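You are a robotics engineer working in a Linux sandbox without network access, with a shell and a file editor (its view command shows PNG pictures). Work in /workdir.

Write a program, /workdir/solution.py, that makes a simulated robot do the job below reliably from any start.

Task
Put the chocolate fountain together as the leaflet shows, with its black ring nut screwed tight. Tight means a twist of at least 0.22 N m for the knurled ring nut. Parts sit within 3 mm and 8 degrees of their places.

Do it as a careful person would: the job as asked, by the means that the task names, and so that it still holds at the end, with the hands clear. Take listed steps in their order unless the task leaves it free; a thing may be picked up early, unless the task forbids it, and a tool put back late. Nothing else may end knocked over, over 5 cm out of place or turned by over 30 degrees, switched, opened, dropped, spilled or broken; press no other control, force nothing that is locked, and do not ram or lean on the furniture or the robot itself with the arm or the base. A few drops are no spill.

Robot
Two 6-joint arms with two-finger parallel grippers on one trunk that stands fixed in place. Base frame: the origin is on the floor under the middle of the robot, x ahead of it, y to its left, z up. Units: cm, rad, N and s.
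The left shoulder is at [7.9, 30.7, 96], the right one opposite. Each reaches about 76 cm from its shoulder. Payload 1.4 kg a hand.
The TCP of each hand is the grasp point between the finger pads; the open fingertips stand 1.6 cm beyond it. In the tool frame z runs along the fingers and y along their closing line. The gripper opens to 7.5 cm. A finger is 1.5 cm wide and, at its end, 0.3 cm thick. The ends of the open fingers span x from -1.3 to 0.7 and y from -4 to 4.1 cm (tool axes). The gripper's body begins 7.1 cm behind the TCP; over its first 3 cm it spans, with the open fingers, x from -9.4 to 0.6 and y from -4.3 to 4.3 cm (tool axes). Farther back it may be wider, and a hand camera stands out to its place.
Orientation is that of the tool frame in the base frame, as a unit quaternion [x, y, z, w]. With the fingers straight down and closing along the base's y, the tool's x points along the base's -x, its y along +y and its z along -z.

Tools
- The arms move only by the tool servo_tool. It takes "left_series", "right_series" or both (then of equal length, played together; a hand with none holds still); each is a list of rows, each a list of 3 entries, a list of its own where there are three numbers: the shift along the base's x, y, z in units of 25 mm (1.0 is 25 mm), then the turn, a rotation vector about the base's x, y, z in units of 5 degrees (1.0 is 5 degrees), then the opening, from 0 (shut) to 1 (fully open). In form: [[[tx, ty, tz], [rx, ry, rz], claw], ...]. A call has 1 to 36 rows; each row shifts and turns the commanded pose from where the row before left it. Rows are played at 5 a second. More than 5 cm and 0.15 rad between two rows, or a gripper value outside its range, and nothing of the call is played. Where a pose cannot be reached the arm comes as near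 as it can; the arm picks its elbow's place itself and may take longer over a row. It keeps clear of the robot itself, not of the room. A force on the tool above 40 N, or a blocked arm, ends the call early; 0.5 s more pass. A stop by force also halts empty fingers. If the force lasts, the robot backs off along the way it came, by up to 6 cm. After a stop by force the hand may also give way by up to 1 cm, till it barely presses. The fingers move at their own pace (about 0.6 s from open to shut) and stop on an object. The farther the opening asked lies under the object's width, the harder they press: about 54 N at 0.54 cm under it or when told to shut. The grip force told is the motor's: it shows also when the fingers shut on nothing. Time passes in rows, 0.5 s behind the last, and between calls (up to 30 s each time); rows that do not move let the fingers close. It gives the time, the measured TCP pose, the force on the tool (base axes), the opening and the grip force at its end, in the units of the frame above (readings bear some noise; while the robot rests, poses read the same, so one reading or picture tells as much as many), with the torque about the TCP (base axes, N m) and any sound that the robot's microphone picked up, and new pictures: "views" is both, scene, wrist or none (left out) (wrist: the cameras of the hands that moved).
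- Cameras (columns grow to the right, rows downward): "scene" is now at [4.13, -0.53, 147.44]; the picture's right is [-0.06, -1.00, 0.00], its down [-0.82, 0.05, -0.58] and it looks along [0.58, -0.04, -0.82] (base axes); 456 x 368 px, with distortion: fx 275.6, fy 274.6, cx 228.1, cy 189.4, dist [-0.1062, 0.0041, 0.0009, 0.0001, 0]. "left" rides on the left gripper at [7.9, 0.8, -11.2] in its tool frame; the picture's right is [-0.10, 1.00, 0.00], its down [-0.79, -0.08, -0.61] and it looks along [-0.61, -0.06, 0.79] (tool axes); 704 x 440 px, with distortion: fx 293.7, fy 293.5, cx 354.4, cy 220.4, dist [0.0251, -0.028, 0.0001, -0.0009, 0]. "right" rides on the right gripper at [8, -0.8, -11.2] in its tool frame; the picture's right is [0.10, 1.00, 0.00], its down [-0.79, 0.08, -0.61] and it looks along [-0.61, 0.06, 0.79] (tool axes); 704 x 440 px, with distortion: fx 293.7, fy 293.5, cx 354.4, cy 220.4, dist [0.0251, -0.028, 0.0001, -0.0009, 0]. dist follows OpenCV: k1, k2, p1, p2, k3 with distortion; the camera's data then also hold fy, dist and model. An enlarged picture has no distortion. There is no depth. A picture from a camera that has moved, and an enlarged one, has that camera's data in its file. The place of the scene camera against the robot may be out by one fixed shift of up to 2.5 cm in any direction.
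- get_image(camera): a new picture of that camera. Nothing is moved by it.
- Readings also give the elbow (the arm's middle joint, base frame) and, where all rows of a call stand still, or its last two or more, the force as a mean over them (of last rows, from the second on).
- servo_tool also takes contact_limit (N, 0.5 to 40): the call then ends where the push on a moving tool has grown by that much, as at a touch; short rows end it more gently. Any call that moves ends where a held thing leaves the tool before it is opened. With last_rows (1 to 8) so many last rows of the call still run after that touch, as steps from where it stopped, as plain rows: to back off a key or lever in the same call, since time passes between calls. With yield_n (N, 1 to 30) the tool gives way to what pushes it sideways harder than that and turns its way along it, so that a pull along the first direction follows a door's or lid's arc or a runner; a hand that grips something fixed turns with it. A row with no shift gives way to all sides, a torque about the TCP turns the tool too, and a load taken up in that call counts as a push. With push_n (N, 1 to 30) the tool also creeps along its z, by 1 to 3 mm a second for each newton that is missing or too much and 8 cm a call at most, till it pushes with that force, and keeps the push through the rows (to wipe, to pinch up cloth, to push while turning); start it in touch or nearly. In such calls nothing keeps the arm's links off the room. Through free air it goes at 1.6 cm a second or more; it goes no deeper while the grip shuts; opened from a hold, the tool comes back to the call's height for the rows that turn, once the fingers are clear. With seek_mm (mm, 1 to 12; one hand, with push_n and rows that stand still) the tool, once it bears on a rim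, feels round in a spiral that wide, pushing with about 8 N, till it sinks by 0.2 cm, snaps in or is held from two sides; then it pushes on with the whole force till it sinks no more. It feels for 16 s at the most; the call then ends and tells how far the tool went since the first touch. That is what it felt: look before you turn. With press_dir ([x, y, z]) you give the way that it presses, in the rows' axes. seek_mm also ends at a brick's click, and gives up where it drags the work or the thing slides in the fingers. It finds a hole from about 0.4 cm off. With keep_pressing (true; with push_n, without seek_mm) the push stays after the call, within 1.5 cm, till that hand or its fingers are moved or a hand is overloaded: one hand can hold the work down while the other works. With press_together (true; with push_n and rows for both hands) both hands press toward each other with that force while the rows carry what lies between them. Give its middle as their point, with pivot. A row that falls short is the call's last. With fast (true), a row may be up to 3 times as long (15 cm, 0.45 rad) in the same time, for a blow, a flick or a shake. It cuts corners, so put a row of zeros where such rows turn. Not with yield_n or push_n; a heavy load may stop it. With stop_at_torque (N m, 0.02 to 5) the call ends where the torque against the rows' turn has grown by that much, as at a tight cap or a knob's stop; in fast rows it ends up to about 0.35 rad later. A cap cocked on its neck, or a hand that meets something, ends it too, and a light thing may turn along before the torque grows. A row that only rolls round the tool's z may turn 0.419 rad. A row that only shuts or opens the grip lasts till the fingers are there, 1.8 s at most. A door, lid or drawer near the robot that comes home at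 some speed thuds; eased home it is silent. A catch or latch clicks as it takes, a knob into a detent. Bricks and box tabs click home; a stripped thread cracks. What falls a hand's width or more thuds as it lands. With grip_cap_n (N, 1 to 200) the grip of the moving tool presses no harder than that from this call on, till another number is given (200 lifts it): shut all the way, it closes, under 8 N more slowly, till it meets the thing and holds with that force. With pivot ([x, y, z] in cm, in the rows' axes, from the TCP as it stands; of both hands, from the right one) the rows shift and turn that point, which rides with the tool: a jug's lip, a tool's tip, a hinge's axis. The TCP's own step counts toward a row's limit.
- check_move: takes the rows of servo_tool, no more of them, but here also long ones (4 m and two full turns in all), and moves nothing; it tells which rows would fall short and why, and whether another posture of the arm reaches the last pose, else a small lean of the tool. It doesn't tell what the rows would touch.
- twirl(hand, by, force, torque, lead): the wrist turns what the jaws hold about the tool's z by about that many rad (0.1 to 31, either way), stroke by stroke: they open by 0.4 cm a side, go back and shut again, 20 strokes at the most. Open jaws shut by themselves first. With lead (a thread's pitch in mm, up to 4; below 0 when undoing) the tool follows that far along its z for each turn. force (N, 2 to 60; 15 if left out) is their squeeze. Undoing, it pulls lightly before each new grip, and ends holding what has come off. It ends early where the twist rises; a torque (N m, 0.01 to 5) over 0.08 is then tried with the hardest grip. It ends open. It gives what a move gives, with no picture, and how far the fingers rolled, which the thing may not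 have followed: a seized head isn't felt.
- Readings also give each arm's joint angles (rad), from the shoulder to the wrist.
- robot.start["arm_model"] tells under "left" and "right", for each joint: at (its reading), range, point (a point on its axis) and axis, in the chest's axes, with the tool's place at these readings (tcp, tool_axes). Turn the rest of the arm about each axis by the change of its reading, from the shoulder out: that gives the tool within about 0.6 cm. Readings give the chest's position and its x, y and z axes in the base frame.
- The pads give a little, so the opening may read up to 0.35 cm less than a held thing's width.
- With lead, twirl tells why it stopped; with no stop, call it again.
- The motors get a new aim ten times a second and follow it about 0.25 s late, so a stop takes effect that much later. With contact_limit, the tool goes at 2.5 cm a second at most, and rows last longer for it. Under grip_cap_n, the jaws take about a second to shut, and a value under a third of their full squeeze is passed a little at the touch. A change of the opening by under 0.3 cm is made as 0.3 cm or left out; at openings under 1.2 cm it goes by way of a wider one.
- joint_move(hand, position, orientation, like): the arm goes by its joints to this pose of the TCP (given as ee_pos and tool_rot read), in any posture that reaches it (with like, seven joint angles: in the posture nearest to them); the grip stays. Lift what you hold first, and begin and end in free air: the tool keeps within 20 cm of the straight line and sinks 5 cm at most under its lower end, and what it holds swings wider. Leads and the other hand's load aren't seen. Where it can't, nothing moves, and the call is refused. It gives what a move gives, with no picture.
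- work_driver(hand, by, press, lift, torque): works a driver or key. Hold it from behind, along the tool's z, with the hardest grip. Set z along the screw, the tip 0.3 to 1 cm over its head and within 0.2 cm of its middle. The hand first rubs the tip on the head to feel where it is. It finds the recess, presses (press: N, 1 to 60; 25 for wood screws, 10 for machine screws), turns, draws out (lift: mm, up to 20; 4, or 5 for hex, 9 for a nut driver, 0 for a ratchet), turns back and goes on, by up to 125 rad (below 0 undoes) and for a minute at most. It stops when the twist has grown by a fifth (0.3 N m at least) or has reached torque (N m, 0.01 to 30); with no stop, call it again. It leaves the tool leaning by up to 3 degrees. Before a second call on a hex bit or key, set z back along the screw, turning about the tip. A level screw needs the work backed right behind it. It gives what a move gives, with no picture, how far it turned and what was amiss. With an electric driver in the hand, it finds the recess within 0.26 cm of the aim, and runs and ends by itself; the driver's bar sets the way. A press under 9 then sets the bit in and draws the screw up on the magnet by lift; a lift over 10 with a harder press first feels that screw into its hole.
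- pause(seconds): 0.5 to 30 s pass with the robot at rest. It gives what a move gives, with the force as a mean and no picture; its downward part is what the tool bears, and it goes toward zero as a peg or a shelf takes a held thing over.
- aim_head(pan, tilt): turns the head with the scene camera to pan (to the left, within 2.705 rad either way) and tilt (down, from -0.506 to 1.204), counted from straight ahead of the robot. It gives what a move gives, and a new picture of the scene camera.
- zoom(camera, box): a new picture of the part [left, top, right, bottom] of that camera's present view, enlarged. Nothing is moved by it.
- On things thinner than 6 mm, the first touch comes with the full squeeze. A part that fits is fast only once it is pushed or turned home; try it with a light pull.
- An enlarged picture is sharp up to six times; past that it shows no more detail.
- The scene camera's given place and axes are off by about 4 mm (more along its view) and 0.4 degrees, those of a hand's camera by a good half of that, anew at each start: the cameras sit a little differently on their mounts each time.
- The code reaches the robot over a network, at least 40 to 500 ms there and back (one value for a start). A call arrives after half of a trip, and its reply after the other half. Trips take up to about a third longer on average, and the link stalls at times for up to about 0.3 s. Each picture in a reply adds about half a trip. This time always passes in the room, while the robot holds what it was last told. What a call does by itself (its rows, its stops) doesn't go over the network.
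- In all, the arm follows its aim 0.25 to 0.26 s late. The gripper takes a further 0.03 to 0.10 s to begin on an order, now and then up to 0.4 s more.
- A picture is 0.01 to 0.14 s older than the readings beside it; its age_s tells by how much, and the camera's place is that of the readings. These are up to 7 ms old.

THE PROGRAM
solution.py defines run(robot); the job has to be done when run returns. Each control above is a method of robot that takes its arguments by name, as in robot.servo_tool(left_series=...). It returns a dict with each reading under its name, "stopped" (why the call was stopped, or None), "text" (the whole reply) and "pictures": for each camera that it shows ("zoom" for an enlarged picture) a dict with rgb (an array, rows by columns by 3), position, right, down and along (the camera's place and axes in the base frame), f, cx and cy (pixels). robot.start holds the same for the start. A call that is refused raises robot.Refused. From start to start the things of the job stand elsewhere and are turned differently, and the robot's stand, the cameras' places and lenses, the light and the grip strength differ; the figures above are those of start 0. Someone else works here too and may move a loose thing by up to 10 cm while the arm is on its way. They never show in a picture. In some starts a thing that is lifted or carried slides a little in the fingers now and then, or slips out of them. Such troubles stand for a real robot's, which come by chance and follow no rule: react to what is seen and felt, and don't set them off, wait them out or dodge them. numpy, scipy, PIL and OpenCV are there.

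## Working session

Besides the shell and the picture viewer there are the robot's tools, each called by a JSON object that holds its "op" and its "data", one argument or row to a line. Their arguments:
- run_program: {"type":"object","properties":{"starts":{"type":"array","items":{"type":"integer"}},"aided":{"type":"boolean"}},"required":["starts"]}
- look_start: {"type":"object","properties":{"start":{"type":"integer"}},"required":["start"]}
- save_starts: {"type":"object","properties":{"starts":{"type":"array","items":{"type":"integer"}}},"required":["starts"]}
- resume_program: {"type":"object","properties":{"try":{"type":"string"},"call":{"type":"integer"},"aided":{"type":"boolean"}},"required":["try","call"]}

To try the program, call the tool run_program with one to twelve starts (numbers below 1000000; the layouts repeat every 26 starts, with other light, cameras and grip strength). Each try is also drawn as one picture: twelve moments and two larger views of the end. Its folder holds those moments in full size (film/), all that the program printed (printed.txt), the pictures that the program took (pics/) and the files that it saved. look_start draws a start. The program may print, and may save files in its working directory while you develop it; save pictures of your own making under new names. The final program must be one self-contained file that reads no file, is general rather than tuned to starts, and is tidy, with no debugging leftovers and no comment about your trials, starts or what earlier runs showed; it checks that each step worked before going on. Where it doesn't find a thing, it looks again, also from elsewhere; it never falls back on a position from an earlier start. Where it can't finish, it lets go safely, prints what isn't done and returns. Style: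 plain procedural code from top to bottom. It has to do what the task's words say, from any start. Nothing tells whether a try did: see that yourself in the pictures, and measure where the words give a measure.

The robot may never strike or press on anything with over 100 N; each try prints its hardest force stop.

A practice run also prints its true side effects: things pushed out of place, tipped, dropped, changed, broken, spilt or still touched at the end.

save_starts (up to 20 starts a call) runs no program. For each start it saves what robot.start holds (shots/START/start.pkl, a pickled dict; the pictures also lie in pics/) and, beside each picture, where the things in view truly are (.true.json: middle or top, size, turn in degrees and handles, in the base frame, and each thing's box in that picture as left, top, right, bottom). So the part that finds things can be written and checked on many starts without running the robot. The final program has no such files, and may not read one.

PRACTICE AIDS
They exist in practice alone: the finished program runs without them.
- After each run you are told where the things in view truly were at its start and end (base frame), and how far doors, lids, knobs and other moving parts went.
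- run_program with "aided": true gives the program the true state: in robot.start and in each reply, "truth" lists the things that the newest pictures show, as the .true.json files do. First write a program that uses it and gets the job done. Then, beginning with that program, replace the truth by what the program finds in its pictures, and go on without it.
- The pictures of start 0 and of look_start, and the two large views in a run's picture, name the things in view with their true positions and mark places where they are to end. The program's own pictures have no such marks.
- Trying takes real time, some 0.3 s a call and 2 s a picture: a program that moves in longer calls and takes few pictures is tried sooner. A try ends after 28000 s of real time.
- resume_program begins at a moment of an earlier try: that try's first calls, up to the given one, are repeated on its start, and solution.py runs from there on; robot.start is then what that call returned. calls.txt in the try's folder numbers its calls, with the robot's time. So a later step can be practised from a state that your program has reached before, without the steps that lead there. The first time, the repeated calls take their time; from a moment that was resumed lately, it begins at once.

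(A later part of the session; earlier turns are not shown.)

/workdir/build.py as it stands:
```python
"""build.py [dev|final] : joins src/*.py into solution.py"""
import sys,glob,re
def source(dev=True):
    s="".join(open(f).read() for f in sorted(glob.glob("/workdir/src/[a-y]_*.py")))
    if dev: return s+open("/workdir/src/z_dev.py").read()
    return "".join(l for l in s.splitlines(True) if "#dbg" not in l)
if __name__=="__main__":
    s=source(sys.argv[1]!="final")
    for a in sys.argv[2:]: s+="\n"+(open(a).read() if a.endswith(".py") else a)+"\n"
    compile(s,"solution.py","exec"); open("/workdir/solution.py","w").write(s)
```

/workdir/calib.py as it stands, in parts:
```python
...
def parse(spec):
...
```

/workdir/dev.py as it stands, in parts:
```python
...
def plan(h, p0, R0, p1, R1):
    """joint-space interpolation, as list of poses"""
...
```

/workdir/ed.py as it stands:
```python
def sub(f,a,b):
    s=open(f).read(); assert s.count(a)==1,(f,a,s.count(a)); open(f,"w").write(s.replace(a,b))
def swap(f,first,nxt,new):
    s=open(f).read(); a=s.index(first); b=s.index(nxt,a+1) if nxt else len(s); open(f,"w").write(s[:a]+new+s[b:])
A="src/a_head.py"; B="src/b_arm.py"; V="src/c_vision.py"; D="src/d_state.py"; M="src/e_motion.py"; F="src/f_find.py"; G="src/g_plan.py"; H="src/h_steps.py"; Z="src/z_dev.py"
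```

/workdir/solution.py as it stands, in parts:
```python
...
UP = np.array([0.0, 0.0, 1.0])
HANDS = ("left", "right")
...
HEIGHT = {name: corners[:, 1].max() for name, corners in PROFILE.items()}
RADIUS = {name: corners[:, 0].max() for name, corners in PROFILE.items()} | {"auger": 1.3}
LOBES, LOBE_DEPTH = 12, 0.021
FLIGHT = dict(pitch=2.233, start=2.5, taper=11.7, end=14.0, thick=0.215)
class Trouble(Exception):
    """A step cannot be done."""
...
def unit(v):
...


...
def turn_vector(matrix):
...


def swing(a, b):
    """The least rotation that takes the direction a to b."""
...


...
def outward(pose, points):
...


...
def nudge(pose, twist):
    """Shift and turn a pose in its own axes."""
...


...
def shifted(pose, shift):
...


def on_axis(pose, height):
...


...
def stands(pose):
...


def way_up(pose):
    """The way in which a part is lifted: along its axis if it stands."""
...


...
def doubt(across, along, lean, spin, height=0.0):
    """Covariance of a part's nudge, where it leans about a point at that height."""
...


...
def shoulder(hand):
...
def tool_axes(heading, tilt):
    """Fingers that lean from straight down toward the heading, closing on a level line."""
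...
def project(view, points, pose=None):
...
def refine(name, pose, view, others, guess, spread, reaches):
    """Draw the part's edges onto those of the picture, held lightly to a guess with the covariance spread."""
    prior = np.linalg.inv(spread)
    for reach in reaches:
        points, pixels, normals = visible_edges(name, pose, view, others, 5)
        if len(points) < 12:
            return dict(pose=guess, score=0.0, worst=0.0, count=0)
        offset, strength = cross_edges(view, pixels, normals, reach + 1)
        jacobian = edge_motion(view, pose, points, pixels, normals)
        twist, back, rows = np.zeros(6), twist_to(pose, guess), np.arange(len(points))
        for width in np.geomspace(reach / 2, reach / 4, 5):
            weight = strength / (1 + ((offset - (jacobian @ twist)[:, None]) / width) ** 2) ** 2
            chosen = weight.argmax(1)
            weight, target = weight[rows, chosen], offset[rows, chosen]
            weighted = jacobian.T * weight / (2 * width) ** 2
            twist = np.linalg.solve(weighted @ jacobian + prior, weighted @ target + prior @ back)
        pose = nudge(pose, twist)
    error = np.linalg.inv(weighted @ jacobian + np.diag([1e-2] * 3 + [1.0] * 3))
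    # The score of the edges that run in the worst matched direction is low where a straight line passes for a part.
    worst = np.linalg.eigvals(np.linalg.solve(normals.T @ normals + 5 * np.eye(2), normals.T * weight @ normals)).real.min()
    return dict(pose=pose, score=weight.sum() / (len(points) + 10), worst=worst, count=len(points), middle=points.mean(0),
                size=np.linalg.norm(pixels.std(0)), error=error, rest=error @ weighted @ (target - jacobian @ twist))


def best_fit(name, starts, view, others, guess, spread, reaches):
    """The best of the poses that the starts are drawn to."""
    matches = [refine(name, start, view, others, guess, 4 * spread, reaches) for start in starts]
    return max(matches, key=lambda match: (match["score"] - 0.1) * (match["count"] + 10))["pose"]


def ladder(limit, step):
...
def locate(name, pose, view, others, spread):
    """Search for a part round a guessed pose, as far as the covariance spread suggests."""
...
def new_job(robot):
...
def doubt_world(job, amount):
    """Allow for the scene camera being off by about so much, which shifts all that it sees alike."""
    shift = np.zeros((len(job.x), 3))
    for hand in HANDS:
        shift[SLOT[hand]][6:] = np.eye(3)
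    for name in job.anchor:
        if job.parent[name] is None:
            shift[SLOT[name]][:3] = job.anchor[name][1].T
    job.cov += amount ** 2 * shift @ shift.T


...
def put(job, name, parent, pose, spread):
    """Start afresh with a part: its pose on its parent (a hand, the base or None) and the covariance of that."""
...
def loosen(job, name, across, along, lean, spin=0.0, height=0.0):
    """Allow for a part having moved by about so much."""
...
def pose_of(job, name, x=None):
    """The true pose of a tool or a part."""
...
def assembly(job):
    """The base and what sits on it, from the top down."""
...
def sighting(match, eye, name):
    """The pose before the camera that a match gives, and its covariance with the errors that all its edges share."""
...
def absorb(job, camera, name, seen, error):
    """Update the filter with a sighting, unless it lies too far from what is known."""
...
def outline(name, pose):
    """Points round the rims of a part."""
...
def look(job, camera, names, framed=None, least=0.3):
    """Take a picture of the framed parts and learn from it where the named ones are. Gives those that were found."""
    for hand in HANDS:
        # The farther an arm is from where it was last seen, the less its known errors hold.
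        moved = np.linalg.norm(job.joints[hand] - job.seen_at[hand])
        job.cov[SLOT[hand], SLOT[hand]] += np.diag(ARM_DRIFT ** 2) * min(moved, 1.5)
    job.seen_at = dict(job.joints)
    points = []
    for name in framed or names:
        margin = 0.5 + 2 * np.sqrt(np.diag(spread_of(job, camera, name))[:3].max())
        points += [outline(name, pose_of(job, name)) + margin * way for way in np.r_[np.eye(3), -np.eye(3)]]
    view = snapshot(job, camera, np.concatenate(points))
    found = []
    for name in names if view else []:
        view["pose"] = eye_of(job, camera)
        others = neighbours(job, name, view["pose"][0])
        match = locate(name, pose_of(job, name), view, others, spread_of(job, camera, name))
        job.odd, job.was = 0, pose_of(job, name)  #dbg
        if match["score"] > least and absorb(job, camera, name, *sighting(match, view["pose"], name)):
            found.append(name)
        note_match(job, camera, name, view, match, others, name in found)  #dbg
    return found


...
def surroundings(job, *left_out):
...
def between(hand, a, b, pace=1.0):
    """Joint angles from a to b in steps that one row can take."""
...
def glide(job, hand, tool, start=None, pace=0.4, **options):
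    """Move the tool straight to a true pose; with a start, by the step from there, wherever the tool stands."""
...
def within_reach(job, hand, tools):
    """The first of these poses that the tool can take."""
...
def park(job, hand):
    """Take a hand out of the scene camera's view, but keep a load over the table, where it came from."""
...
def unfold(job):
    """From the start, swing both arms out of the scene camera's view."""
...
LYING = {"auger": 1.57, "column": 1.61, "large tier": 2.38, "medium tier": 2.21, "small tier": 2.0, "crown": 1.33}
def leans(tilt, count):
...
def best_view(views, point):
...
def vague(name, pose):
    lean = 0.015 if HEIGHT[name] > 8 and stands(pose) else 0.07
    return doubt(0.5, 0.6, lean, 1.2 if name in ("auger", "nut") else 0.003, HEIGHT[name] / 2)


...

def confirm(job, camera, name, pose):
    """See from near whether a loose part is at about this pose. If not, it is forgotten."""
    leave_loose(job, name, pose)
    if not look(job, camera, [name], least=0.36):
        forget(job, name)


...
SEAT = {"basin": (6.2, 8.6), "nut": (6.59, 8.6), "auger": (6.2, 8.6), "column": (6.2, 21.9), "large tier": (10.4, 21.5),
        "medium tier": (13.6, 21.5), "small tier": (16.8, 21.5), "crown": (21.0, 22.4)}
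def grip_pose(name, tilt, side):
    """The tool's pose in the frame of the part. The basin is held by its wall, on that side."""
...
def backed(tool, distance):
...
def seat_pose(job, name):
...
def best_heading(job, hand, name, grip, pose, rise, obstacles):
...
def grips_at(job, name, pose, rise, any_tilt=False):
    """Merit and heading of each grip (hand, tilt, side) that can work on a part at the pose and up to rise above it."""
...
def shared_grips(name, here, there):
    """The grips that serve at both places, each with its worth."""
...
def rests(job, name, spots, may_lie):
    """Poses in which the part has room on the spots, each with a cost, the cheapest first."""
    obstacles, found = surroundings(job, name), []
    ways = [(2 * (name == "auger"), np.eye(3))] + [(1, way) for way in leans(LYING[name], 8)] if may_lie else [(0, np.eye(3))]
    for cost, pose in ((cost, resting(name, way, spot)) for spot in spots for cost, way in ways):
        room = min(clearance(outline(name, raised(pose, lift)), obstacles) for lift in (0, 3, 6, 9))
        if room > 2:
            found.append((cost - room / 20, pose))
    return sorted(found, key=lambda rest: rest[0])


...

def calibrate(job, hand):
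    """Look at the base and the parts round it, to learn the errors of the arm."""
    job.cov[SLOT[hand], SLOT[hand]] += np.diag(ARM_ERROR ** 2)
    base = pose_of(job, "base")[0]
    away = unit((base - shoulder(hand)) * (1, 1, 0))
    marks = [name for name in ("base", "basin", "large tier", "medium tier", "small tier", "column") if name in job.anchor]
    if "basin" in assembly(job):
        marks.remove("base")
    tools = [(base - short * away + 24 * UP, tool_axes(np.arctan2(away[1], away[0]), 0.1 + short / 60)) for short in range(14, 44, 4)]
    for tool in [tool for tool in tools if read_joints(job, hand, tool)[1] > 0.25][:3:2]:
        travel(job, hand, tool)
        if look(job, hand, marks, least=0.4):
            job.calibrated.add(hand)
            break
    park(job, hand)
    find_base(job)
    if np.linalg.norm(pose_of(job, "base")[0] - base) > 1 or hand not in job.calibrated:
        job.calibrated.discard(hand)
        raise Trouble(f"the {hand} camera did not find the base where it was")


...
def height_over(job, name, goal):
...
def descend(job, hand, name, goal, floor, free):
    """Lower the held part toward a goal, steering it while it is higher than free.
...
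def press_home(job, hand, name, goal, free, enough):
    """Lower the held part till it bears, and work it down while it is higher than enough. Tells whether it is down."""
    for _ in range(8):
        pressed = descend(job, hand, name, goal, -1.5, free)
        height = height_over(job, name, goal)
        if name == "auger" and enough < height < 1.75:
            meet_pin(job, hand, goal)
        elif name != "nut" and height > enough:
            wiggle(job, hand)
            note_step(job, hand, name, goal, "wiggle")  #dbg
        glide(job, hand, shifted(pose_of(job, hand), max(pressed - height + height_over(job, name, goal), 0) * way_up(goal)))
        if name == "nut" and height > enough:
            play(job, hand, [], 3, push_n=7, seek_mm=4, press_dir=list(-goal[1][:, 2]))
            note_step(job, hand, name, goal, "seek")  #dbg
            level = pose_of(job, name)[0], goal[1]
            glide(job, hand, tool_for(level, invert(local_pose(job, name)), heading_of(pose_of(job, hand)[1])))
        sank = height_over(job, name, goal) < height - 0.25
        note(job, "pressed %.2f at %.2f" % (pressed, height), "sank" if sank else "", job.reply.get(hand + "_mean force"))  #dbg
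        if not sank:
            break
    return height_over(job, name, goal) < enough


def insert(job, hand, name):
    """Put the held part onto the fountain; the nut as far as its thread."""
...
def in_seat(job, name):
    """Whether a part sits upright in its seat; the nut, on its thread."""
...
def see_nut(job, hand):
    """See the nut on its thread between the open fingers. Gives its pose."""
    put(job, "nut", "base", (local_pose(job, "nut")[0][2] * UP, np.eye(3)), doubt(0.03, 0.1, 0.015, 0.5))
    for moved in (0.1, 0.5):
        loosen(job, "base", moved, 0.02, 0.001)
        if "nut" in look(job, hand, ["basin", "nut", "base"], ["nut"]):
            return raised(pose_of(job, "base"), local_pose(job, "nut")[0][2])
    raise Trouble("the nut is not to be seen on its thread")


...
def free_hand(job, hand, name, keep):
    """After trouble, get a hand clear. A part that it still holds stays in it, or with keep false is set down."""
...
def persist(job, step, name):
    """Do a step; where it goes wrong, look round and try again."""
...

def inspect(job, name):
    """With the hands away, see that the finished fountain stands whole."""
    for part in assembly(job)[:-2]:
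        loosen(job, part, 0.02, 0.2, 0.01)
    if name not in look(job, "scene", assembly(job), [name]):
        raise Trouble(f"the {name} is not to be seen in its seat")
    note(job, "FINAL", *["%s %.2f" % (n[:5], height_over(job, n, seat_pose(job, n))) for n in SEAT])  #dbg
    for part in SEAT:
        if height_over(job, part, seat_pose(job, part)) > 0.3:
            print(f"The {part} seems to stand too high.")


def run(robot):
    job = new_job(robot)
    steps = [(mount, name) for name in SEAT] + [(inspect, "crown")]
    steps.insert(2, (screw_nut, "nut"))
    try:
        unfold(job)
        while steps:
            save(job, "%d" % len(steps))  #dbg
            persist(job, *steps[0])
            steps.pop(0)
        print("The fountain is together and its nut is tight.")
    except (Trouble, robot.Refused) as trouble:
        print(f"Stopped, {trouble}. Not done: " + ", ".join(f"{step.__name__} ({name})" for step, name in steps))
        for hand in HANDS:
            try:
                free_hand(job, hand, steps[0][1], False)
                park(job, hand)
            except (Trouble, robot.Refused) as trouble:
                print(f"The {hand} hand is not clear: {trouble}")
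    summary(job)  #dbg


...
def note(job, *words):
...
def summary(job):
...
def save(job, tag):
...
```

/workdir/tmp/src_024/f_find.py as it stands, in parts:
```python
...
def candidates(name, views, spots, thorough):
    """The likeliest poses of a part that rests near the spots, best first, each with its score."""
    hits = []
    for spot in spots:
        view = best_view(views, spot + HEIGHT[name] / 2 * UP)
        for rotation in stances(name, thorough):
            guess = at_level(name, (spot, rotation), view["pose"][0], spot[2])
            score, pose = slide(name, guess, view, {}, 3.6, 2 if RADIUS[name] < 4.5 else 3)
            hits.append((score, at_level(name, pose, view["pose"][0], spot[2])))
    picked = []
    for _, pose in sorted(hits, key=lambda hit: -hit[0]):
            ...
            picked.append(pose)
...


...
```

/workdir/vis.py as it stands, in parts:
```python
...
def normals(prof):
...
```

```bash
cd /workdir; for s in 37 62; do echo == $s; awk '/TAKE column/{p=1} /SEATED column/{p=0} p' runs/031_start$s/log.txt | grep -v "^           \(basin\|base\|nut\)\|step \|travel\|stepw" | cut -c1-95 | sed -n 1,52p; done
```

```text
== 37
  613 TAKE column right tilt 1.35 heading 0.15 [ 76.  -19.2  74.7]
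  621 look 116 r: colum s0.53 n246 odd1.1 d0.61 0.5deg 
  624 look 117 r: colum s0.53 n239 odd2.1 d1.05 0.5deg 
  628 look 118 r: colum s0.51 n247 odd0.5 d0.16 0.1deg 
  632 grip 3.42 51.4
  633 look 119 r: colum s0.42 n170 odd0.4 d0.09 0.2deg 
  633 in hand [-0.03  0.07 -0.18] [-0.1  0.4 -0. ]
  633 carry merit 1.89 heading 0.53
  640 look 120 r: colum s0.43 n176 odd0.6 d0.13 0.4deg 
  640 in hand [ 0.03  0.01 -0.02] [ 0.1 -0.4  0. ]
  640 look 121 s: auger s0.41 n122 odd0.7 d0.04 0.1deg 
  640 look 122 r: colum s0.41 n172 odd0.5 d0.05 0.1deg 
  640 off [ 0.41  0.06 20.96]
  650 look 123 s: auger s0.40 n129 odd0.5 d0.02 0.1deg 
  650 look 124 r: colum s0.39 n175 odd0.8 d0.02 0.2deg 
  650 off [-4.00e-02  1.00e-02  1.69e+01]
  665 pressed 0.69 at 14.97 sank [1.17, 0.7, -1.06]
  675 pressed 0.71 at 12.07 sank [1.0, 0.94, -1.65]
  685 pressed 1.06 at 10.25 sank [-1.29, -1.37, -1.97]
  693 pressed 1.16 at 9.01 sank [0.71, 0.93, -2.31]
  701 pressed 1.14 at 7.74 sank [0.8, 0.52, -2.11]
  708 pressed 1.03 at 7.16 sank [0.54, 0.0, -2.05]
  717 pressed 1.07 at 6.14 sank [-0.37, -0.29, -1.96]
  725 pressed 1.07 at 4.88 sank [-0.25, -0.74, -2.09]
  729 look 125 r: colum s0.41 n164 odd0.0 d0.04 0.0deg REJECTED
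  729 look 126 r: colum s0.41 n157 odd0.0 d0.06 0.4deg REJECTED
  729 look 127 r: colum s0.40 n175 odd1.5 d0.40 0.3deg 
  729 look 128 s: auger s0.40 n135 odd0.5 d0.03 0.1deg 
  729 look 129 r: colum s0.42 n182 odd0.5 d0.04 0.1deg 
  729 off [ 0.47  0.37 17.58]
  735 look 130 s: auger s0.38 n127 odd0.5 d0.01 0.0deg 
  735 look 131 r: colum s0.42 n183 odd0.1 d0.01 0.0deg 
  735 off [-1.000e-02 -8.000e-02  1.676e+01]
  779 pressed 0.88 at -0.20  [-0.71, -0.73, -0.19]
  782 look 132 r: colum s0.46 n225 odd0.4 d0.13 0.2deg 
  793 look 133 s: base s0.58 n117 odd0.4 d0.02 0.1deg 
           auger s0.32 n16 odd0.8 d0.01 0.2deg 
           colum s0.57 n186 odd0.7 d0.10 0.1deg 
== 62
  708 TAKE column right tilt 1.35 heading 0.14 [ 71.8 -20.9  74.5]
  716 look 150 r: colum s0.49 n241 odd1.1 d0.77 0.6deg 
  719 look 151 r: colum s0.39 n235 odd0.0 d0.59 1.0deg REJECTED
  719 look 152 r: colum s0.41 n221 odd1.2 d0.59 1.1deg 
  724 look 153 r: colum s0.43 n249 odd0.5 d0.17 0.2deg 
  728 grip 3.4 52.1
  730 look 154 r: colum s0.38 n183 odd0.0 d0.21 0.9deg REJECTED
  730 look 155 r: colum s0.39 n170 odd0.0 d0.21 1.0deg REJECTED
  730 look 156 r: colum s0.38 n182 odd2.0 d0.21 0.9deg 
  730 in hand [ 0.03  0.25 -0.06] [-0.6  0.1 -0. ]
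  730 carry merit 1.73 heading 0.83
  738 look 157 r: colum s0.42 n188 odd0.0 d0.13 0.2deg REJECTED
  738 look 158 r: colum s0.42 n173 odd0.0 d0.13 0.2deg REJECTED
  738 look 159 r: colum s0.42 n189 odd0.6 d0.13 0.2deg 
  738 in hand [ 0.    0.01 -0.04] [-0.1 -0.1  0. ]
  738 look 160 s: auger s0.41 n131 odd0.5 d0.04 0.1deg 
           colum s0.37 n27 odd0.6 d0.10 0.3deg 
  738 look 161 r: colum s0.44 n183 odd0.5 d0.09 0.1deg 
  738 off [ 0.49 -0.12 20.57]
  750 look 162 s: auger s0.45 n134 odd0.4 d0.02 0.1deg 
           colum s0.49 n17 odd1.3 d0.21 0.2deg 
  750 look 163 r: colum s0.46 n183 odd0.6 d0.06 0.0deg 
  750 off [ 0.04 -0.18 16.43]
  761 pressed 0.69 at 15.66 sank [1.15, 0.99, -0.93]
  772 pressed 1.00 at 12.66 sank [1.03, 0.93, -1.61]
  781 pressed 1.14 at 10.70 sank [-0.49, -0.66, -2.25]
  789 pressed 1.07 at 9.33 sank [0.27, -0.29, -2.35]
  796 pressed 1.04 at 9.00 sank [-0.48, -0.55, -2.39]
  803 pressed 1.10 at 8.80 sank [-1.1, -1.6, -2.91]
  811 pressed 1.32 at 8.20 sank [-0.65, -0.4, -2.11]
  820 pressed 1.39 at 7.32 sank [0.03, 0.49, -2.61]
  823 look 164 r: colum s0.42 n173 odd0.0 d0.06 0.1deg REJECTED
  823 look 165 r: colum s0.40 n169 odd0.0 d0.06 0.1deg REJECTED
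  823 look 166 r: colum s0.41 n173 odd0.5 d0.06 0.1deg 
  823 look 167 s: auger s0.45 n142 odd0.6 d0.02 0.2deg 
           colum s0.46 n25 odd0.3 d0.05 0.1deg 
  823 look 168 r: colum s0.42 n182 odd0.3 d0.05 0.1deg 
  823 off [ 0.15  0.06 17.63]
  829 look 169 s: auger s0.46 n134 odd0.9 d0.03 0.1deg 
           colum s0.46 n22 odd0.3 d0.03 0.1deg 
  829 look 170 r: colum s0.45 n183 odd0.4 d0.05 0.1deg 
  829 off [1.000e-02 1.000e-02 1.664e+01]
  841 pressed 0.62 at 15.39 sank [-0.58, -0.49, -1.59]
  853 pressed 0.74 at 12.49 sank [-0.51, -0.73, -1.2]
  864 pressed 0.69 at 9.42 sank [2.66, 2.79, -0.99]
  879 pressed 0.68 at 2.29  [-2.68, -2.65, -0.24]
  882 look 171 r: colum s0.52 n142 odd1.2 d0.53 1.1deg 
  893 look 172 s: base s0.49 n119 odd0.2 d0.02 0.0deg 
           auger s0.30 n16 odd0.0 d0.00 0.1deg REJECTED
           colum s0.60 n189 odd1.4 d0.18 0.7deg 
```

```bash
cd /workdir; for s in 37 62; do echo == $s; awk '/TAKE column/{p=1} /SEATED column/{p=0} p' runs/031_start$s/log.txt | grep "step" | sed 's/ *step//; s/, /,/g; s/deg//' | awk '{printf "%s%s%s%s | ", $2, " ", $3, " "$4; if (NR%3==0) print ""}' | sed -n 3,24p; done
```

```text
== 37
[-0.02,-0.04,15.8] 0.0 [2.19,1.63,-0.5] | [-0.05,-0.04,15.48] 0.0 [2.33,2.2,0.45] | [-0.02,0.01,15.27] 0.1 [-0.04,-0.15,-0.45] | 
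[-0.05,-0.05,14.91] 0.0 [-0.64,-0.47,-0.88] | [0.02,0.05,14.97] 0.3 [0.83,0.83,-0.05] | [0.09,0.1,14.31] 0.1 [1.34,0.96,-0.62] | 
[-0.04,-0.0,13.84] 0.4 [2.75,2.52,-0.06] | [-0.05,-0.03,12.96] 0.1 [2.29,2.17,-0.17] | [0.01,-0.03,12.52] 0.2 [0.55,0.54,-0.52] | 
[-0.03,0.02,12.07] 0.5 [0.58,0.2,0.24] | [0.06,0.13,11.64] 0.3 [3.58,3.72,-0.42] | [-0.0,0.12,11.31] 0.4 [0.95,1.08,-0.1] | 
[-0.02,0.02,10.89] 0.3 [0.13,0.07,0.11] | [0.01,0.0,10.25] 0.4 [0.09,0.28,0.08] | [0.05,-0.04,9.55] 0.0 [2.82,2.36,-1.11] | 
[0.04,-0.03,9.51] 0.1 [1.48,1.09,-0.04] | [-0.05,-0.02,9.01] 0.3 [0.28,-0.38,0.17] | [-0.1,0.03,8.23] 0.2 [2.13,1.86,-0.78] | 
[0.01,0.13,8.28] 0.4 [0.92,0.97,0.17] | [0.06,0.07,7.74] 0.6 [-0.2,-0.65,-0.85] | [-0.03,-0.05,6.96] 0.2 [1.47,1.13,-0.75] | 
[0.11,0.09,7.16] 0.4 [-0.01,0.28,0.14] | [0.03,0.0,6.51] 0.2 [2.81,2.93,-0.93] | [0.01,0.05,6.51] 0.3 [-0.15,-0.55,-0.09] | 
[0.13,0.08,6.14] 0.6 [0.38,0.52,0.34] | [0.16,0.09,5.49] 0.3 [2.9,2.83,-0.92] | [0.12,0.06,5.46] 0.5 [1.09,1.01,-0.02] | 
[-0.05,-0.03,4.88] 0.2 [-0.4,-0.72,-0.6] | [-0.04,-0.03,4.34] 0.2 [2.08,1.82,-1.21] | [0.06,0.0,17.28] 0.1 [1.98,1.15,0.27] | 
[-0.01,-0.09,16.75] 0.1 [3.31,2.7,-0.17] | [-0.05,-0.06,16.3] 0.2 [2.81,2.41,0.09] | [-0.01,-0.03,16.07] 0.1 [1.77,1.32,0.13] | 
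[0.01,0.02,15.88] 0.3 [0.95,0.56,-0.06] | [-0.05,0.03,15.43] 0.1 [0.8,0.55,-0.48] | [0.03,0.07,15.23] 0.5 [1.84,1.6,0.32] | 
[-0.04,0.0,14.88] 0.2 [0.83,0.55,-0.48] | [0.01,-0.08,14.61] 0.2 [0.23,0.4,0.11] | [0.02,0.0,14.61] 0.3 [-0.23,-0.59,-0.52] | 
[-0.02,-0.0,14.08] 0.1 [1.99,1.68,-0.07] | [0.03,0.02,13.42] 0.3 [0.69,0.95,0.55] | [-0.07,0.01,12.61] 0.2 [0.43,0.7,-0.08] | 
[-0.05,0.02,11.97] 0.2 [0.15,0.08,0.34] | [-0.01,0.08,11.19] 0.2 [0.52,0.24,0.41] | [-0.02,-0.04,10.13] 0.2 [0.04,0.47,-0.12] | 
[-0.03,0.07,9.5] 0.2 [0.44,0.96,0.79] | [-0.04,-0.03,8.46] 0.1 [-0.3,-0.4,0.21] | [0.04,-0.07,7.7] 0.2 [-0.77,-0.67,-0.16] | 
[0.17,0.03,7.06] 0.1 [0.17,0.13,0.38] | [0.03,0.02,6.16] 0.1 [1.45,1.09,0.1] | [0.02,0.02,5.5] 0.3 [0.37,0.21,0.66] | 
[0.09,0.07,4.87] 0.6 [0.72,0.95,0.22] | [0.08,0.04,4.23] 0.4 [0.02,-0.84,0.36] | [0.0,0.09,3.35] 0.3 [0.67,0.54,0.05] | 
[0.05,0.02,3.18] 0.2 [0.76,0.31,0.17] | [0.06,0.07,2.92] 0.3 [0.49,0.64,0.37] | [0.08,0.2,2.6] 0.5 [-1.19,-1.83,-0.18] | 
[0.13,0.11,2.28] 0.5 [0.84,0.51,0.61] | [0.21,0.18,2.1] 0.7 [0.37,-0.19,1.12] | [0.25,0.19,1.79] 1.0 [0.48,-0.16,0.53] | 
[0.25,0.18,1.2] 0.8 [0.79,0.8,0.74] | [0.26,0.19,0.75] 0.8 [1.27,0.55,0.38] | [0.26,0.17,0.48] 1.0 [1.52,1.15,0.04] | 
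[0.3,0.17,0.12] 1.0 [0.99,0.88,0.55] | [0.3,0.21,-0.13] 1.2 [-0.11,-0.28,1.35] | [0.35,0.2,-0.15] 1.3 [-0.42,-0.53,2.38] | 
== 62
[0.05,0.06,16.13] 0.5 [0.65,0.12,0.14] | [-0.01,0.04,15.92] 0.4 [-0.56,-0.66,-0.84] | [-0.04,0.04,15.66] 0.2 [0.23,0.23,0.12] | 
[-0.07,0.06,14.61] 0.6 [2.47,2.68,-0.39] | [-0.23,-0.0,14.05] 0.6 [2.06,2.22,-0.19] | [-0.09,0.02,13.52] 0.1 [1.64,1.79,-0.09] | 
[0.01,-0.04,13.17] 0.3 [1.37,1.67,0.57] | [0.07,0.01,12.66] 0.6 [-1.32,-1.07,-0.57] | [0.09,0.05,12.08] 0.0 [3.11,2.94,-0.15] | 
[-0.07,-0.1,11.53] 0.3 [2.05,1.06,0.05] | [0.06,-0.05,11.19] 0.4 [0.21,0.51,-0.23] | [0.05,0.04,10.7] 0.8 [0.28,0.16,0.34] | 
[0.06,0.11,9.93] 0.2 [3.29,3.08,-0.8] | [0.12,0.12,9.92] 0.4 [0.88,0.8,0.07] | [0.05,-0.01,9.33] 0.4 [0.98,0.53,-0.06] | 
[0.08,0.03,8.88] 0.1 [1.99,2.39,-0.84] | [0.06,0.09,9.0] 0.2 [0.13,-0.15,-0.16] | [-0.01,0.04,8.5] 0.0 [2.75,2.75,-0.82] | 
[0.12,0.14,8.8] 0.6 [1.04,0.89,0.26] | [0.09,0.12,8.38] 0.2 [2.25,2.09,-0.99] | [0.09,0.12,8.35] 0.7 [2.13,2.18,-0.36] | 
[0.08,0.11,8.2] 0.8 [0.75,0.62,-0.03] | [0.08,0.11,7.58] 0.2 [2.98,3.09,-0.7] | [0.07,0.13,7.67] 0.4 [0.9,1.24,-0.07] | 
[0.1,0.11,7.32] 0.8 [0.03,-0.05,-0.03] | [0.2,0.01,6.65] 0.6 [2.36,2.54,-0.98] | [0.09,0.1,17.61] 0.1 [2.63,2.81,0.08] | 
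[0.04,0.03,17.05] 0.2 [1.62,2.28,-0.09] | [-0.02,0.02,16.65] 0.2 [3.03,3.23,0.22] | [0.04,-0.0,16.29] 0.1 [2.2,1.86,0.41] | 
[0.02,0.03,15.97] 0.2 [2.72,2.44,-0.03] | [-0.0,-0.12,15.58] 0.0 [1.68,2.14,-0.41] | [-0.02,0.01,15.51] 0.3 [0.06,-0.01,-0.9] | 
[0.0,0.08,15.39] 0.5 [1.21,0.39,-0.26] | [0.05,0.12,14.85] 0.2 [2.64,2.59,-0.48] | [-0.05,0.1,14.62] 0.2 [1.02,1.21,-0.41] | 
[-0.1,-0.04,14.15] 0.3 [1.83,1.85,-0.07] | [-0.13,-0.13,13.41] 0.3 [1.05,1.13,0.13] | [-0.02,-0.05,13.08] 0.4 [-0.47,-0.25,-0.46] | 
[0.02,0.05,12.49] 0.3 [-1.81,-1.75,-0.96] | [0.06,0.13,11.86] 0.0 [3.23,3.38,-0.42] | [-0.05,-0.1,11.14] 0.3 [1.95,1.65,-0.32] | 
[0.03,-0.03,10.78] 0.4 [1.43,1.47,0.05] | [0.13,0.13,10.25] 0.6 [-0.13,0.05,0.31] | [0.02,-0.06,9.42] 0.2 [-0.15,0.04,0.05] | 
[0.08,0.03,8.93] 0.2 [1.83,1.77,-0.8] | [-0.14,-0.14,8.34] 0.5 [1.51,1.5,-0.33] | [0.07,0.05,8.1] 0.7 [0.37,0.12,0.05] | 
[0.03,-0.06,7.19] 0.2 [-1.15,-0.84,-0.45] | [-0.02,0.05,6.45] 0.0 [-0.15,-0.4,0.46] | [0.03,0.02,5.71] 0.0 [0.94,1.06,0.39] | 
[-0.04,-0.12,4.8] 0.1 [-0.05,0.17,-0.16] | [0.01,-0.01,4.17] 0.2 [-0.04,0.03,-0.01] | [-0.03,-0.05,3.26] 0.1 [-0.11,-0.31,0.13] | 
[-0.01,0.01,2.94] 0.2 [0.52,0.33,-0.12] | [0.08,-0.09,2.41] 0.0 [0.64,0.61,-0.19] | [-0.03,0.02,2.32] 0.1 [-1.27,-1.85,2.11] | 
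[-0.01,0.0,2.29] 0.1 [-3.75,-3.92,2.6] | 
```

```bash
cd /workdir; cp -r src tmp/src_031; python - <<'E'
exec(open("ed.py").read())
sub(D,'''        if match["score"] > least and absorb(''','''        if match["score"] > least and match["count"] >= 40 and absorb(''')
sub(H,'look(job, hand, ["basin", "nut", "base"], ["nut"])','look(job, hand, ["nut", "base"], ["nut"])')
sub(H,'''    for _ in range(8):
        pressed = descend(''','''    for _ in range(12):
        pressed = descend(''')
sub(H,'''        glide(job, hand, shifted(pose_of(job, hand), max(pressed - height + height_over(job, name, goal), 0) * way_up(goal)))
''','''        # Take the push off, but leave what the joints' friction needs if the part is on its way again.
        sunk = height - height_over(job, name, goal)
        glide(job, hand, shifted(pose_of(job, hand), max(pressed - sunk - 0.5 * (sunk > 0.25), 0) * way_up(goal)))
''')
swap(H,"def inspect(",None,'''def inspect(job, name):
    """With the hands away, see that the finished fountain stands whole."""
    for part in assembly(job)[:-2]:
        loosen(job, part, 0.02, 0.2, 0.01)
    found = look(job, "scene", assembly(job), [name])
    note(job, "FINAL", *["%s %.2f" % (n[:5], height_over(job, n, seat_pose(job, n))) for n in SEAT])  #dbg
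    for part in SEAT:
        if not in_seat(job, part) or part == name and name not in found:
            raise Trouble(f"the {part} is not to be seen in its seat")


def run(robot):
    job = new_job(robot)
    steps = [(f"put the {name} on", mount, name) for name in SEAT]
    steps.insert(2, ("screw the nut tight", screw_nut, "nut"))
    steps.append(("check the finished fountain", inspect, "crown"))
    try:
        unfold(job)
        while steps:
            save(job, "%d" % len(steps))  #dbg
            persist(job, *steps[0][1:])
            steps.pop(0)
        print("The fountain is together and its nut is tight.")
    except (Trouble, robot.Refused) as trouble:
        print(f"Stopped, {trouble}. Not done: " + ", ".join(words for words, _, _ in steps))
        for hand in HANDS if job.table else ():
            try:
                free_hand(job, hand, steps[0][2], False)
                park(job, hand)
            except (Trouble, robot.Refused) as trouble:
                print(f"The {hand} hand is not clear: {trouble}")
    summary(job)  #dbg
''')
E
python build.py final; awk 'length>120{print FILENAME":"NR": "length}' solution.py | wc -l; wc solution.py; for f in src/[a-y]*.py; do grep -v "#dbg" $f | awk -v f=$f 'length>120{print substr(f,5,1)": "$0}'; done
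```

```text
32
 1602 10349 76585 solution.py
c:     phase = (q[..., 2] - FLIGHT["start"]) / FLIGHT["pitch"] - np.unwrap(np.arctan2(q[..., 1], q[..., 0]), axis=0) / (2 * np.pi)
c:                 found.append(((r + s * dr) * e + (z + s * dz) * UP, 0 * s + unit(dr * e + dz * UP), 0 * s + nr * e + nz * UP))
c:     return dict(pose=(np.array(picture["position"], float), axes), image=image, mask=np.zeros(image.shape[:2], np.uint8),
c:         flow = np.dstack([(gx * gx - gy * gy).mean(2), 2 * (gx * gy).mean(2)]) / ((gx * gx + gy * gy).mean(2) + 9)[..., None]
c:     return score.max() / (len(points) + 10), shifted(pose, view["pose"][1][:, :2] @ (best * shrink * depth / view["focal"]))
c:     pull = np.stack([((project(view, outward(pose, points + 0.01 * e)) - pixels) * normals).sum(1) / 0.01 for e in np.eye(3)], 1)
c:     worst = np.linalg.eigvals(np.linalg.solve(normals.T @ normals + 5 * np.eye(2), normals.T * weight @ normals)).real.min()
c:     return dict(pose=pose, score=weight.sum() / (len(points) + 10), worst=worst, count=len(points), middle=points.mean(0),
c:     tilts = [(x, y, 0) for x in ladder(lean, 3 * grain) for y in ladder(lean, 3 * grain) if np.hypot(x, y) < lean + 1.5 * grain]
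c:         best = best_fit(name, [best] + scatter(name, pose, view, others, 2 * spread), view, others, pose, spread, (3, 2, 2))
c:         best = best_fit(name, [best] + [nudge(best, np.r_[rise * UP, 0, 0, 0]) for rise in rises], view, others, pose, spread, (3, 2, 2))
d:     """The joint readings at which the tool truly has this pose, and their slack (rad, or tenths of the cm left to reach)."""
d:         if match["score"] > least and match["count"] >= 40 and absorb(job, camera, name, *sighting(match, view["pose"], name)):
e:         rows.append([list((aim[0] - last[0]) / 2.5), list(np.degrees(turn_vector(aim[1] @ last[1].T)) / 5), job.claw[hand]])
e:         path = [q for a, b in zip(stops, stops[1:]) if np.abs(a - b).max() > 1e-4 for q in between(hand, a, b, 0.8 if load else 1)]
f:     return np.array([spot for spot in spots if spot[0] > 17 and min(np.hypot(*(spot - shoulder(hand))[:2]) for hand in HANDS) < 80])
f:                and -2 < inward(where, core[2])[2] < HEIGHT[other] + 2 for other, where in surroundings(job, name).items())
f:     matches = [locate(name, pose, best_view(views, on_axis(pose, HEIGHT[name] / 2)), {}, vague(name, pose)) for pose in picked]
f:     hits = [(min(match["score"], (3 if stands(match["pose"]) else 1.3) * match["worst"]), match["pose"]) for match in matches]
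f:         put(job, name, "base", (SEAT[name][0] * UP, np.eye(3)), doubt(0.05, 0.5, 0.02, 1.2 if name in ("auger", "nut") else 0))
g: GRIP = {"basin": (2.25, 0.3, (0.2, 0.35, 0.9)), "nut": (0.4, 5.7, (-0.45, 0.1, 0.85)), "auger": (13.6, 1.0, (0.3, 0.8, 1.5)),
g:                 found |= {(hand, tilt, side): best_heading(job, hand, name, grip, pose, rise, obstacles) for hand in HANDS}
g:     ways = [(2 * (name == "auger"), np.eye(3))] + [(1, way) for way in leans(LYING[name], 8)] if may_lie else [(0, np.eye(3))]
g:         plans = [(min(worth, onward), grip, stop) for onward, stop, there in goals for worth, grip in shared_grips(name, here, there)]
g:             spots, may_lie = job.spots + [under] * (not stands(pose)), name == "auger" or name in LYING and not stands(pose)
g:             stops = [(cost, stop, grips_at(job, name, stop, 3, True)) for cost, stop in rests(job, name, spots, may_lie)]
g:         goals = [(max(onward) - cost, stop, grips) for onward, (cost, stop, grips) in zip(onwards, stops or []) if onward]
h:     marks = [name for name in ("base", "basin", "large tier", "medium tier", "small tier", "column") if name in job.anchor]
h:     tools = [(base - short * away + 24 * UP, tool_axes(np.arctan2(away[1], away[0]), 0.1 + short / 60)) for short in range(14, 44, 4)]
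h:     """See how the held part lies in the fingers, in which it may have slid. Faint matches count only after clear ones fail."""
h:     glide(job, hand, within_reach(job, hand, [backed(tool, distance) for distance in (5, 4, 3)] + [shifted(tool, 3 * UP)]))
h:     put(job, name, "base", ((pose[0][2] - 0.8 * fall) * UP, swing(pose[1][:, 2], UP) @ pose[1]), doubt(0.04, 0.3 + 0.3 * fall, 0.015, 0.05))
```

```bash
cd /workdir; python - <<'E'
exec(open("ed.py").read())
sub(V,'''    phase = (q[..., 2] - FLIGHT["start"]) / FLIGHT["pitch"] - np.unwrap(np.arctan2(q[..., 1], q[..., 0]), axis=0) / (2 * np.pi)
''','''    turns = np.unwrap(np.arctan2(q[..., 1], q[..., 0]), axis=0) / (2 * np.pi)
    phase = (q[..., 2] - FLIGHT["start"]) / FLIGHT["pitch"] - turns
''')
sub(V,'''                found.append(((r + s * dr) * e + (z + s * dz) * UP, 0 * s + unit(dr * e + dz * UP), 0 * s + nr * e + nz * UP))
''','''                line = (r + s * dr) * e + (z + s * dz) * UP
                found.append(np.broadcast_arrays(line, unit(dr * e + dz * UP), nr * e + nz * UP))
''')
sub(V,'''    return dict(pose=(np.array(picture["position"], float), axes), image=image, mask=np.zeros(image.shape[:2], np.uint8),
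                rgb=picture["rgb"],  #dbg
                focal=np.array([picture["f"], picture.get("fy", picture["f"])]), flow={},
''','''    return dict(pose=(np.array(picture["position"], float), axes), image=image, flow={},
                rgb=picture["rgb"],  #dbg
                mask=np.zeros(image.shape[:2], np.uint8),
                focal=np.array([picture["f"], picture.get("fy", picture["f"])]),
''')
sub(V,'''        flow = np.dstack([(gx * gx - gy * gy).mean(2), 2 * (gx * gy).mean(2)]) / ((gx * gx + gy * gy).mean(2) + 9)[..., None]
''','''        flow = np.dstack([(gx * gx - gy * gy).mean(2), 2 * (gx * gy).mean(2)])
        flow /= (gx * gx + gy * gy).mean(2, keepdims=True) + 9
''')
sub(V,'''    return score.max() / (len(points) + 10), shifted(pose, view["pose"][1][:, :2] @ (best * shrink * depth / view["focal"]))
''','''    shift = view["pose"][1][:, :2] @ (best * shrink * depth / view["focal"])
    return score.max() / (len(points) + 10), shifted(pose, shift)
''')
sub(V,'''    pull = np.stack([((project(view, outward(pose, points + 0.01 * e)) - pixels) * normals).sum(1) / 0.01 for e in np.eye(3)], 1)
''','''    moves = [project(view, outward(pose, points + 0.01 * way)) - pixels for way in np.eye(3)]
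    pull = np.stack([(move * normals).sum(1) / 0.01 for move in moves], 1)
''')
swap(V,"    # The score of the edges that run","\n\ndef best_fit(",'''    # The score of the edges that run in the worst matched direction is low where a straight line passes for a part.
    by_direction = np.linalg.solve(normals.T @ normals + 5 * np.eye(2), normals.T * weight @ normals)
    return dict(pose=pose, score=weight.sum() / (len(points) + 10), worst=np.linalg.eigvals(by_direction).real.min(),
                count=len(points), middle=points.mean(0), size=np.linalg.norm(pixels.std(0)), error=error,
                rest=error @ weighted @ (target - jacobian @ twist))
''')
sub(V,'''    tilts = [(x, y, 0) for x in ladder(lean, 3 * grain) for y in ladder(lean, 3 * grain) if np.hypot(x, y) < lean + 1.5 * grain]
''','''    rungs = ladder(lean, 3 * grain)
    tilts = [(x, y, 0) for x in rungs for y in rungs if np.hypot(x, y) < lean + 1.5 * grain]
''')
sub(V,"def best_fit(name, starts, view, others, guess, spread, reaches):","def best_fit(name, starts, view, others, guess, spread, reaches=(3, 2, 2)):")
sub(V,"view, others, 2 * spread), view, others, pose, spread, (3, 2, 2))","view, others, 2 * spread), view, others, pose, spread)")
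sub(V,'''        best = best_fit(name, [best] + [nudge(best, np.r_[rise * UP, 0, 0, 0]) for rise in rises], view, others, pose, spread, (3, 2, 2))
''','''        higher = [shifted(best, rise * best[1][:, 2]) for rise in rises]
        best = best_fit(name, [best] + higher, view, others, pose, spread)
''')
sub(D,'''"""The joint readings at which the tool truly has this pose, and their slack (rad, or tenths of the cm left to reach)."""''',
 '''"""The joint readings at which the tool truly has this pose, and their slack (rad, or dm left to reach)."""''')
sub(D,'''        if match["score"] > least and match["count"] >= 40 and absorb(job, camera, name, *sighting(match, view["pose"], name)):
''','''        clear = match["score"] > least and match["count"] >= 40
        if clear and absorb(job, camera, name, *sighting(match, view["pose"], name)):
''')
sub(M,'''        rows.append([list((aim[0] - last[0]) / 2.5), list(np.degrees(turn_vector(aim[1] @ last[1].T)) / 5), job.claw[hand]])
''','''        shift, rotation = aim[0] - last[0], turn_vector(aim[1] @ last[1].T)
        rows.append([list(shift / 2.5), list(np.degrees(rotation) / 5), job.claw[hand]])
''')
sub(M,'''        path = [q for a, b in zip(stops, stops[1:]) if np.abs(a - b).max() > 1e-4 for q in between(hand, a, b, 0.8 if load else 1)]
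''','''        legs = [(a, b) for a, b in zip(stops, stops[1:]) if np.abs(a - b).max() > 1e-4]
        path = [q for a, b in legs for q in between(hand, a, b, 0.8 if load else 1)]
''')
sub(F,'''    return np.array([spot for spot in spots if spot[0] > 17 and min(np.hypot(*(spot - shoulder(hand))[:2]) for hand in HANDS) < 80])
''','''    return np.array([spot for spot in spots
                     if spot[0] > 17 and min(np.hypot(*(spot - shoulder(hand))[:2]) for hand in HANDS) < 80])
''')
sub(F,'''< HEIGHT[other] + 2 for other, where in surroundings(job, name).items())''','''< HEIGHT[other] + 2
               for other, where in surroundings(job, name).items())''')
swap(F,"    matches = [locate(name, pose, best_view","\n\ndef confirm(",'''    hits = []
    for pose in picked:
        match = locate(name, pose, best_view(views, on_axis(pose, HEIGHT[name] / 2)), {}, vague(name, pose))
        hits.append((min(match["score"], (3 if stands(match["pose"]) else 1.3) * match["worst"]), match["pose"]))
    return sorted((hit for hit in hits if hit[0] > 0.25), key=lambda hit: -hit[0])
''')
sub(F,'''        put(job, name, "base", (SEAT[name][0] * UP, np.eye(3)), doubt(0.05, 0.5, 0.02, 1.2 if name in ("auger", "nut") else 0))
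''','''        put(job, name, "base", (SEAT[name][0] * UP, np.eye(3)), doubt(0.05, 0.5, 0.02, 1.2 * (name in PATTERNED)))
''')
sub(F,'''1.2 if name in ("auger", "nut") else 0.003''','''1.2 if name in PATTERNED else 0.003''')
sub(A,'''LOBES, LOBE_DEPTH''','''PATTERNED = ("auger", "nut")  # the parts whose turn about their own axis shows
LOBES, LOBE_DEPTH''')
swap(G,"GRIP = {","ROCKS =",'''GRIP = {"basin": (2.25, 0.3, (0.2, 0.35, 0.9)), "nut": (0.4, 5.7, (-0.45, 0.1, 0.85)),
        "auger": (13.6, 1.0, (0.3, 0.8, 1.5)), "column": (10.0, 3.5, (0.6, 1.0, 1.5)),
        "large tier": (2.45, 4.35, (0.5, 0.9, 1.1)), "medium tier": (2.45, 4.35, (0.4, 0.8, 1.1)),
        "small tier": (2.45, 4.35, (0.3, 0.8, 1.1)), "crown": (1.9, 5.5, (0.2, 0.7, 1.1))}
''')
sub(G,'''                found |= {(hand, tilt, side): best_heading(job, hand, name, grip, pose, rise, obstacles) for hand in HANDS}
''','''                for hand in HANDS:
                    found[hand, tilt, side] = best_heading(job, hand, name, grip, pose, rise, obstacles)
''')
sub(G,'''    obstacles, found = surroundings(job, name), []
    ways = [(2 * (name == "auger"), np.eye(3))] + [(1, way) for way in leans(LYING[name], 8)] if may_lie else [(0, np.eye(3))]
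''','''    obstacles, found, ways = surroundings(job, name), [], [(0, np.eye(3))]
    if may_lie:
        ways = [(2 * (name == "auger"), np.eye(3))] + [(1, way) for way in leans(LYING[name], 8)]
''')
swap(G,"        plans = [(min(worth, onward)",None,'''        plans = [(min(worth, onward), grip, stop) for onward, stop, there in goals
                 for worth, grip in shared_grips(name, here, there)]
        if plans:
            _, (hand, tilt, side), stop = max(plans, key=lambda plan: plan[0])
            return hand, grip_pose(name, tilt, side), here[hand, tilt, side][1], stop
        if not here:
            break
        if stops is None:
            under = np.r_[on_axis(pose, HEIGHT[name] / 2)[:2], outline(name, pose)[:, 2].min()]
            spots = job.spots if stands(pose) else job.spots + [under]
            places = rests(job, name, spots, name == "auger" or name in LYING and not stands(pose))
            stops = [(cost, stop, grips_at(job, name, stop, 3, True)) for cost, stop in places]
        earlier = []
        for cost, stop, grips in stops:
            worths = [min(worth, onward) for onward, _, there in goals for worth, _ in shared_grips(name, grips, there)]
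            if worths:
                earlier.append((max(worths) - cost, stop, grips))
        goals = earlier
    raise Trouble(f"no hand can bring the {name} to its seat")
''')
sub(H,'''    marks = [name for name in ("base", "basin", "large tier", "medium tier", "small tier", "column") if name in job.anchor]
''','''    marks = [name for name in MARKS if name in job.anchor]
''')
sub(H,'''def calibrate(job, hand):''','''MARKS = ("base", "basin", "large tier", "medium tier", "small tier", "column")


def calibrate(job, hand):''')
sub(H,'''    tools = [(base - short * away + 24 * UP, tool_axes(np.arctan2(away[1], away[0]), 0.1 + short / 60)) for short in range(14, 44, 4)]
''','''    heading = np.arctan2(away[1], away[0])
    tools = [(base - short * away + 24 * UP, tool_axes(heading, 0.1 + short / 60)) for short in range(14, 44, 4)]
''')
sub(H,'''"""See how the held part lies in the fingers, in which it may have slid. Faint matches count only after clear ones fail."""''',
 '''"""See how the held part lies in the fingers, in which it may have slid. Faint matches are tried last."""''')
sub(H,'''    glide(job, hand, within_reach(job, hand, [backed(tool, distance) for distance in (5, 4, 3)] + [shifted(tool, 3 * UP)]))
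''','''    tools = [backed(tool, distance) for distance in (5, 4, 3)] + [shifted(tool, 3 * UP)]
    glide(job, hand, within_reach(job, hand, tools))
''')
sub(H,'''    put(job, name, "base", ((pose[0][2] - 0.8 * fall) * UP, swing(pose[1][:, 2], UP) @ pose[1]), doubt(0.04, 0.3 + 0.3 * fall, 0.015, 0.05))
''','''    settled = (pose[0][2] - 0.8 * fall) * UP, swing(pose[1][:, 2], UP) @ pose[1]
    put(job, name, "base", settled, doubt(0.04, 0.3 + 0.3 * fall, 0.015, 0.05))
''')
s=open(A).read(); open(A,"w").write(s.rstrip("\n")+"\n")
E
python build.py final; awk 'length>120' solution.py | wc -l; python - <<'E'
import ast,re
s=open("/workdir/solution.py").read(); t=ast.parse(s)
names=[n.name for n in t.body if isinstance(n,(ast.FunctionDef,ast.ClassDef))]+[x.id for n in t.body if isinstance(n,ast.Assign) for tt in n.targets for x in ast.walk(tt) if isinstance(x,ast.Name)]
print("unused:",[n for n in names if len(re.findall(r"\b%s\b"%n,s))<2])
import builtins
defined=set(names)|set(dir(builtins))|{"np","cv2","Rotation","SimpleNamespace"}
for f in t.body:
    if isinstance(f,ast.FunctionDef):
        loc={x.id for x in ast.walk(f) if isinstance(x,ast.Name) and isinstance(x.ctx,ast.Store)}|{a.arg for x in ast.walk(f) if isinstance(x,ast.arguments) for a in x.args+([x.vararg] if x.vararg else [])+([x.kwarg] if x.kwarg else [])}|{x.name for x in ast.walk(f) if isinstance(x,(ast.FunctionDef,ast.ExceptHandler))}
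        used={x.id for x in ast.walk(f) if isinstance(x,ast.Name) and isinstance(x.ctx,ast.Load)}
        if used-loc-defined: print("undefined in",f.name,used-loc-defined)
        if loc-used-{"_",f.name,None}: print("unused local in",f.name,loc-used-{"_",f.name,None})
print("blank runs:",len(re.findall(r"\n\n\n\n",s)))
E
for d in runs/029_* runs/031_*; do grep -m1 "hits" $d/log.txt | sed 's/ ([^)]*)//g' | cut -c11-150; done
```

```text
0
unused: []
blank runs: 0
 basin 0.76 nut 0.47 nut 0.38 nut 0.32 auger 0.48 colum 0.57 large 0.62 large 0.60 large 0.32 mediu 0.65 small 0.53 crown 0.67
 basin 0.77 nut 0.46 nut 0.33 auger 0.46 auger 0.37 colum 0.61 colum 0.35 large 0.51 large 0.48 mediu 0.50 small 0.49 small 0.31
 basin 0.88 nut 0.46 nut 0.37 auger 0.51 colum 0.61 colum 0.58 large 0.72 large 0.34 large 0.31 mediu 0.67 small 0.55 small 0.32
 basin 0.77 nut 0.41 nut 0.32 auger 0.43 colum 0.50 colum 0.32 colum 0.30 large 0.47 large 0.42 mediu 0.54 small 0.41 crown 0.58
 basin 0.70 basin 0.70 basin 0.33 nut 0.40 nut 0.36 nut 0.34 auger 0.46 colum 0.59 large 0.56 large 0.52 mediu 0.59 small 0.49
 basin 0.81 nut 0.52 nut 0.33 auger 0.48 auger 0.39 colum 0.61 colum 0.31 large 0.54 large 0.40 mediu 0.58 mediu 0.37 small 0.52
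 basin 0.83 nut 0.48 nut 0.35 auger 0.44 colum 0.58 colum 0.31 large 0.59 large 0.59 mediu 0.61 small 0.47 small 0.34 small 0.31
 basin 0.77 nut 0.50 nut 0.37 auger 0.49 colum 0.53 colum 0.30 large 0.62 large 0.61 mediu 0.57 small 0.47 crown 0.46 crown 0.36
 basin 0.77 nut 0.48 nut 0.39 auger 0.48 colum 0.57 large 0.59 large 0.58 large 0.30 mediu 0.64 mediu 0.30 small 0.53 crown 0.67
 basin 0.80 nut 0.44 nut 0.36 auger 0.51 colum 0.56 colum 0.31 large 0.56 large 0.44 large 0.31 mediu 0.63 mediu 0.30 small 0.49
 basin 0.75 basin 0.45 nut 0.39 nut 0.38 nut 0.34 auger 0.51 colum 0.56 colum 0.30 large 0.61 large 0.50 mediu 0.58 mediu 0.32
 basin 0.78 basin 0.38 nut 0.45 nut 0.38 auger 0.51 colum 0.49 large 0.47 large 0.46 mediu 0.57 crown 0.46 crown 0.37
 basin 0.81 basin 0.80 nut 0.40 nut 0.30 auger 0.43 colum 0.45 large 0.58 large 0.38 mediu 0.58 small 0.45 small 0.32 crown 0.55
 basin 0.76 basin 0.76 nut 0.31 nut 0.30 auger 0.46 colum 0.45 large 0.62 large 0.46 large 0.32 mediu 0.43 mediu 0.34 small 0.50
 basin 0.83 basin 0.83 nut 0.47 nut 0.32 nut 0.31 auger 0.46 colum 0.55 large 0.58 large 0.46 mediu 0.59 small 0.41 crown 0.50
 basin 0.68 nut 0.45 nut 0.40 auger 0.48 colum 0.54 large 0.56 large 0.40 mediu 0.67 small 0.54 crown 0.57 crown 0.39 crown 0.32
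```

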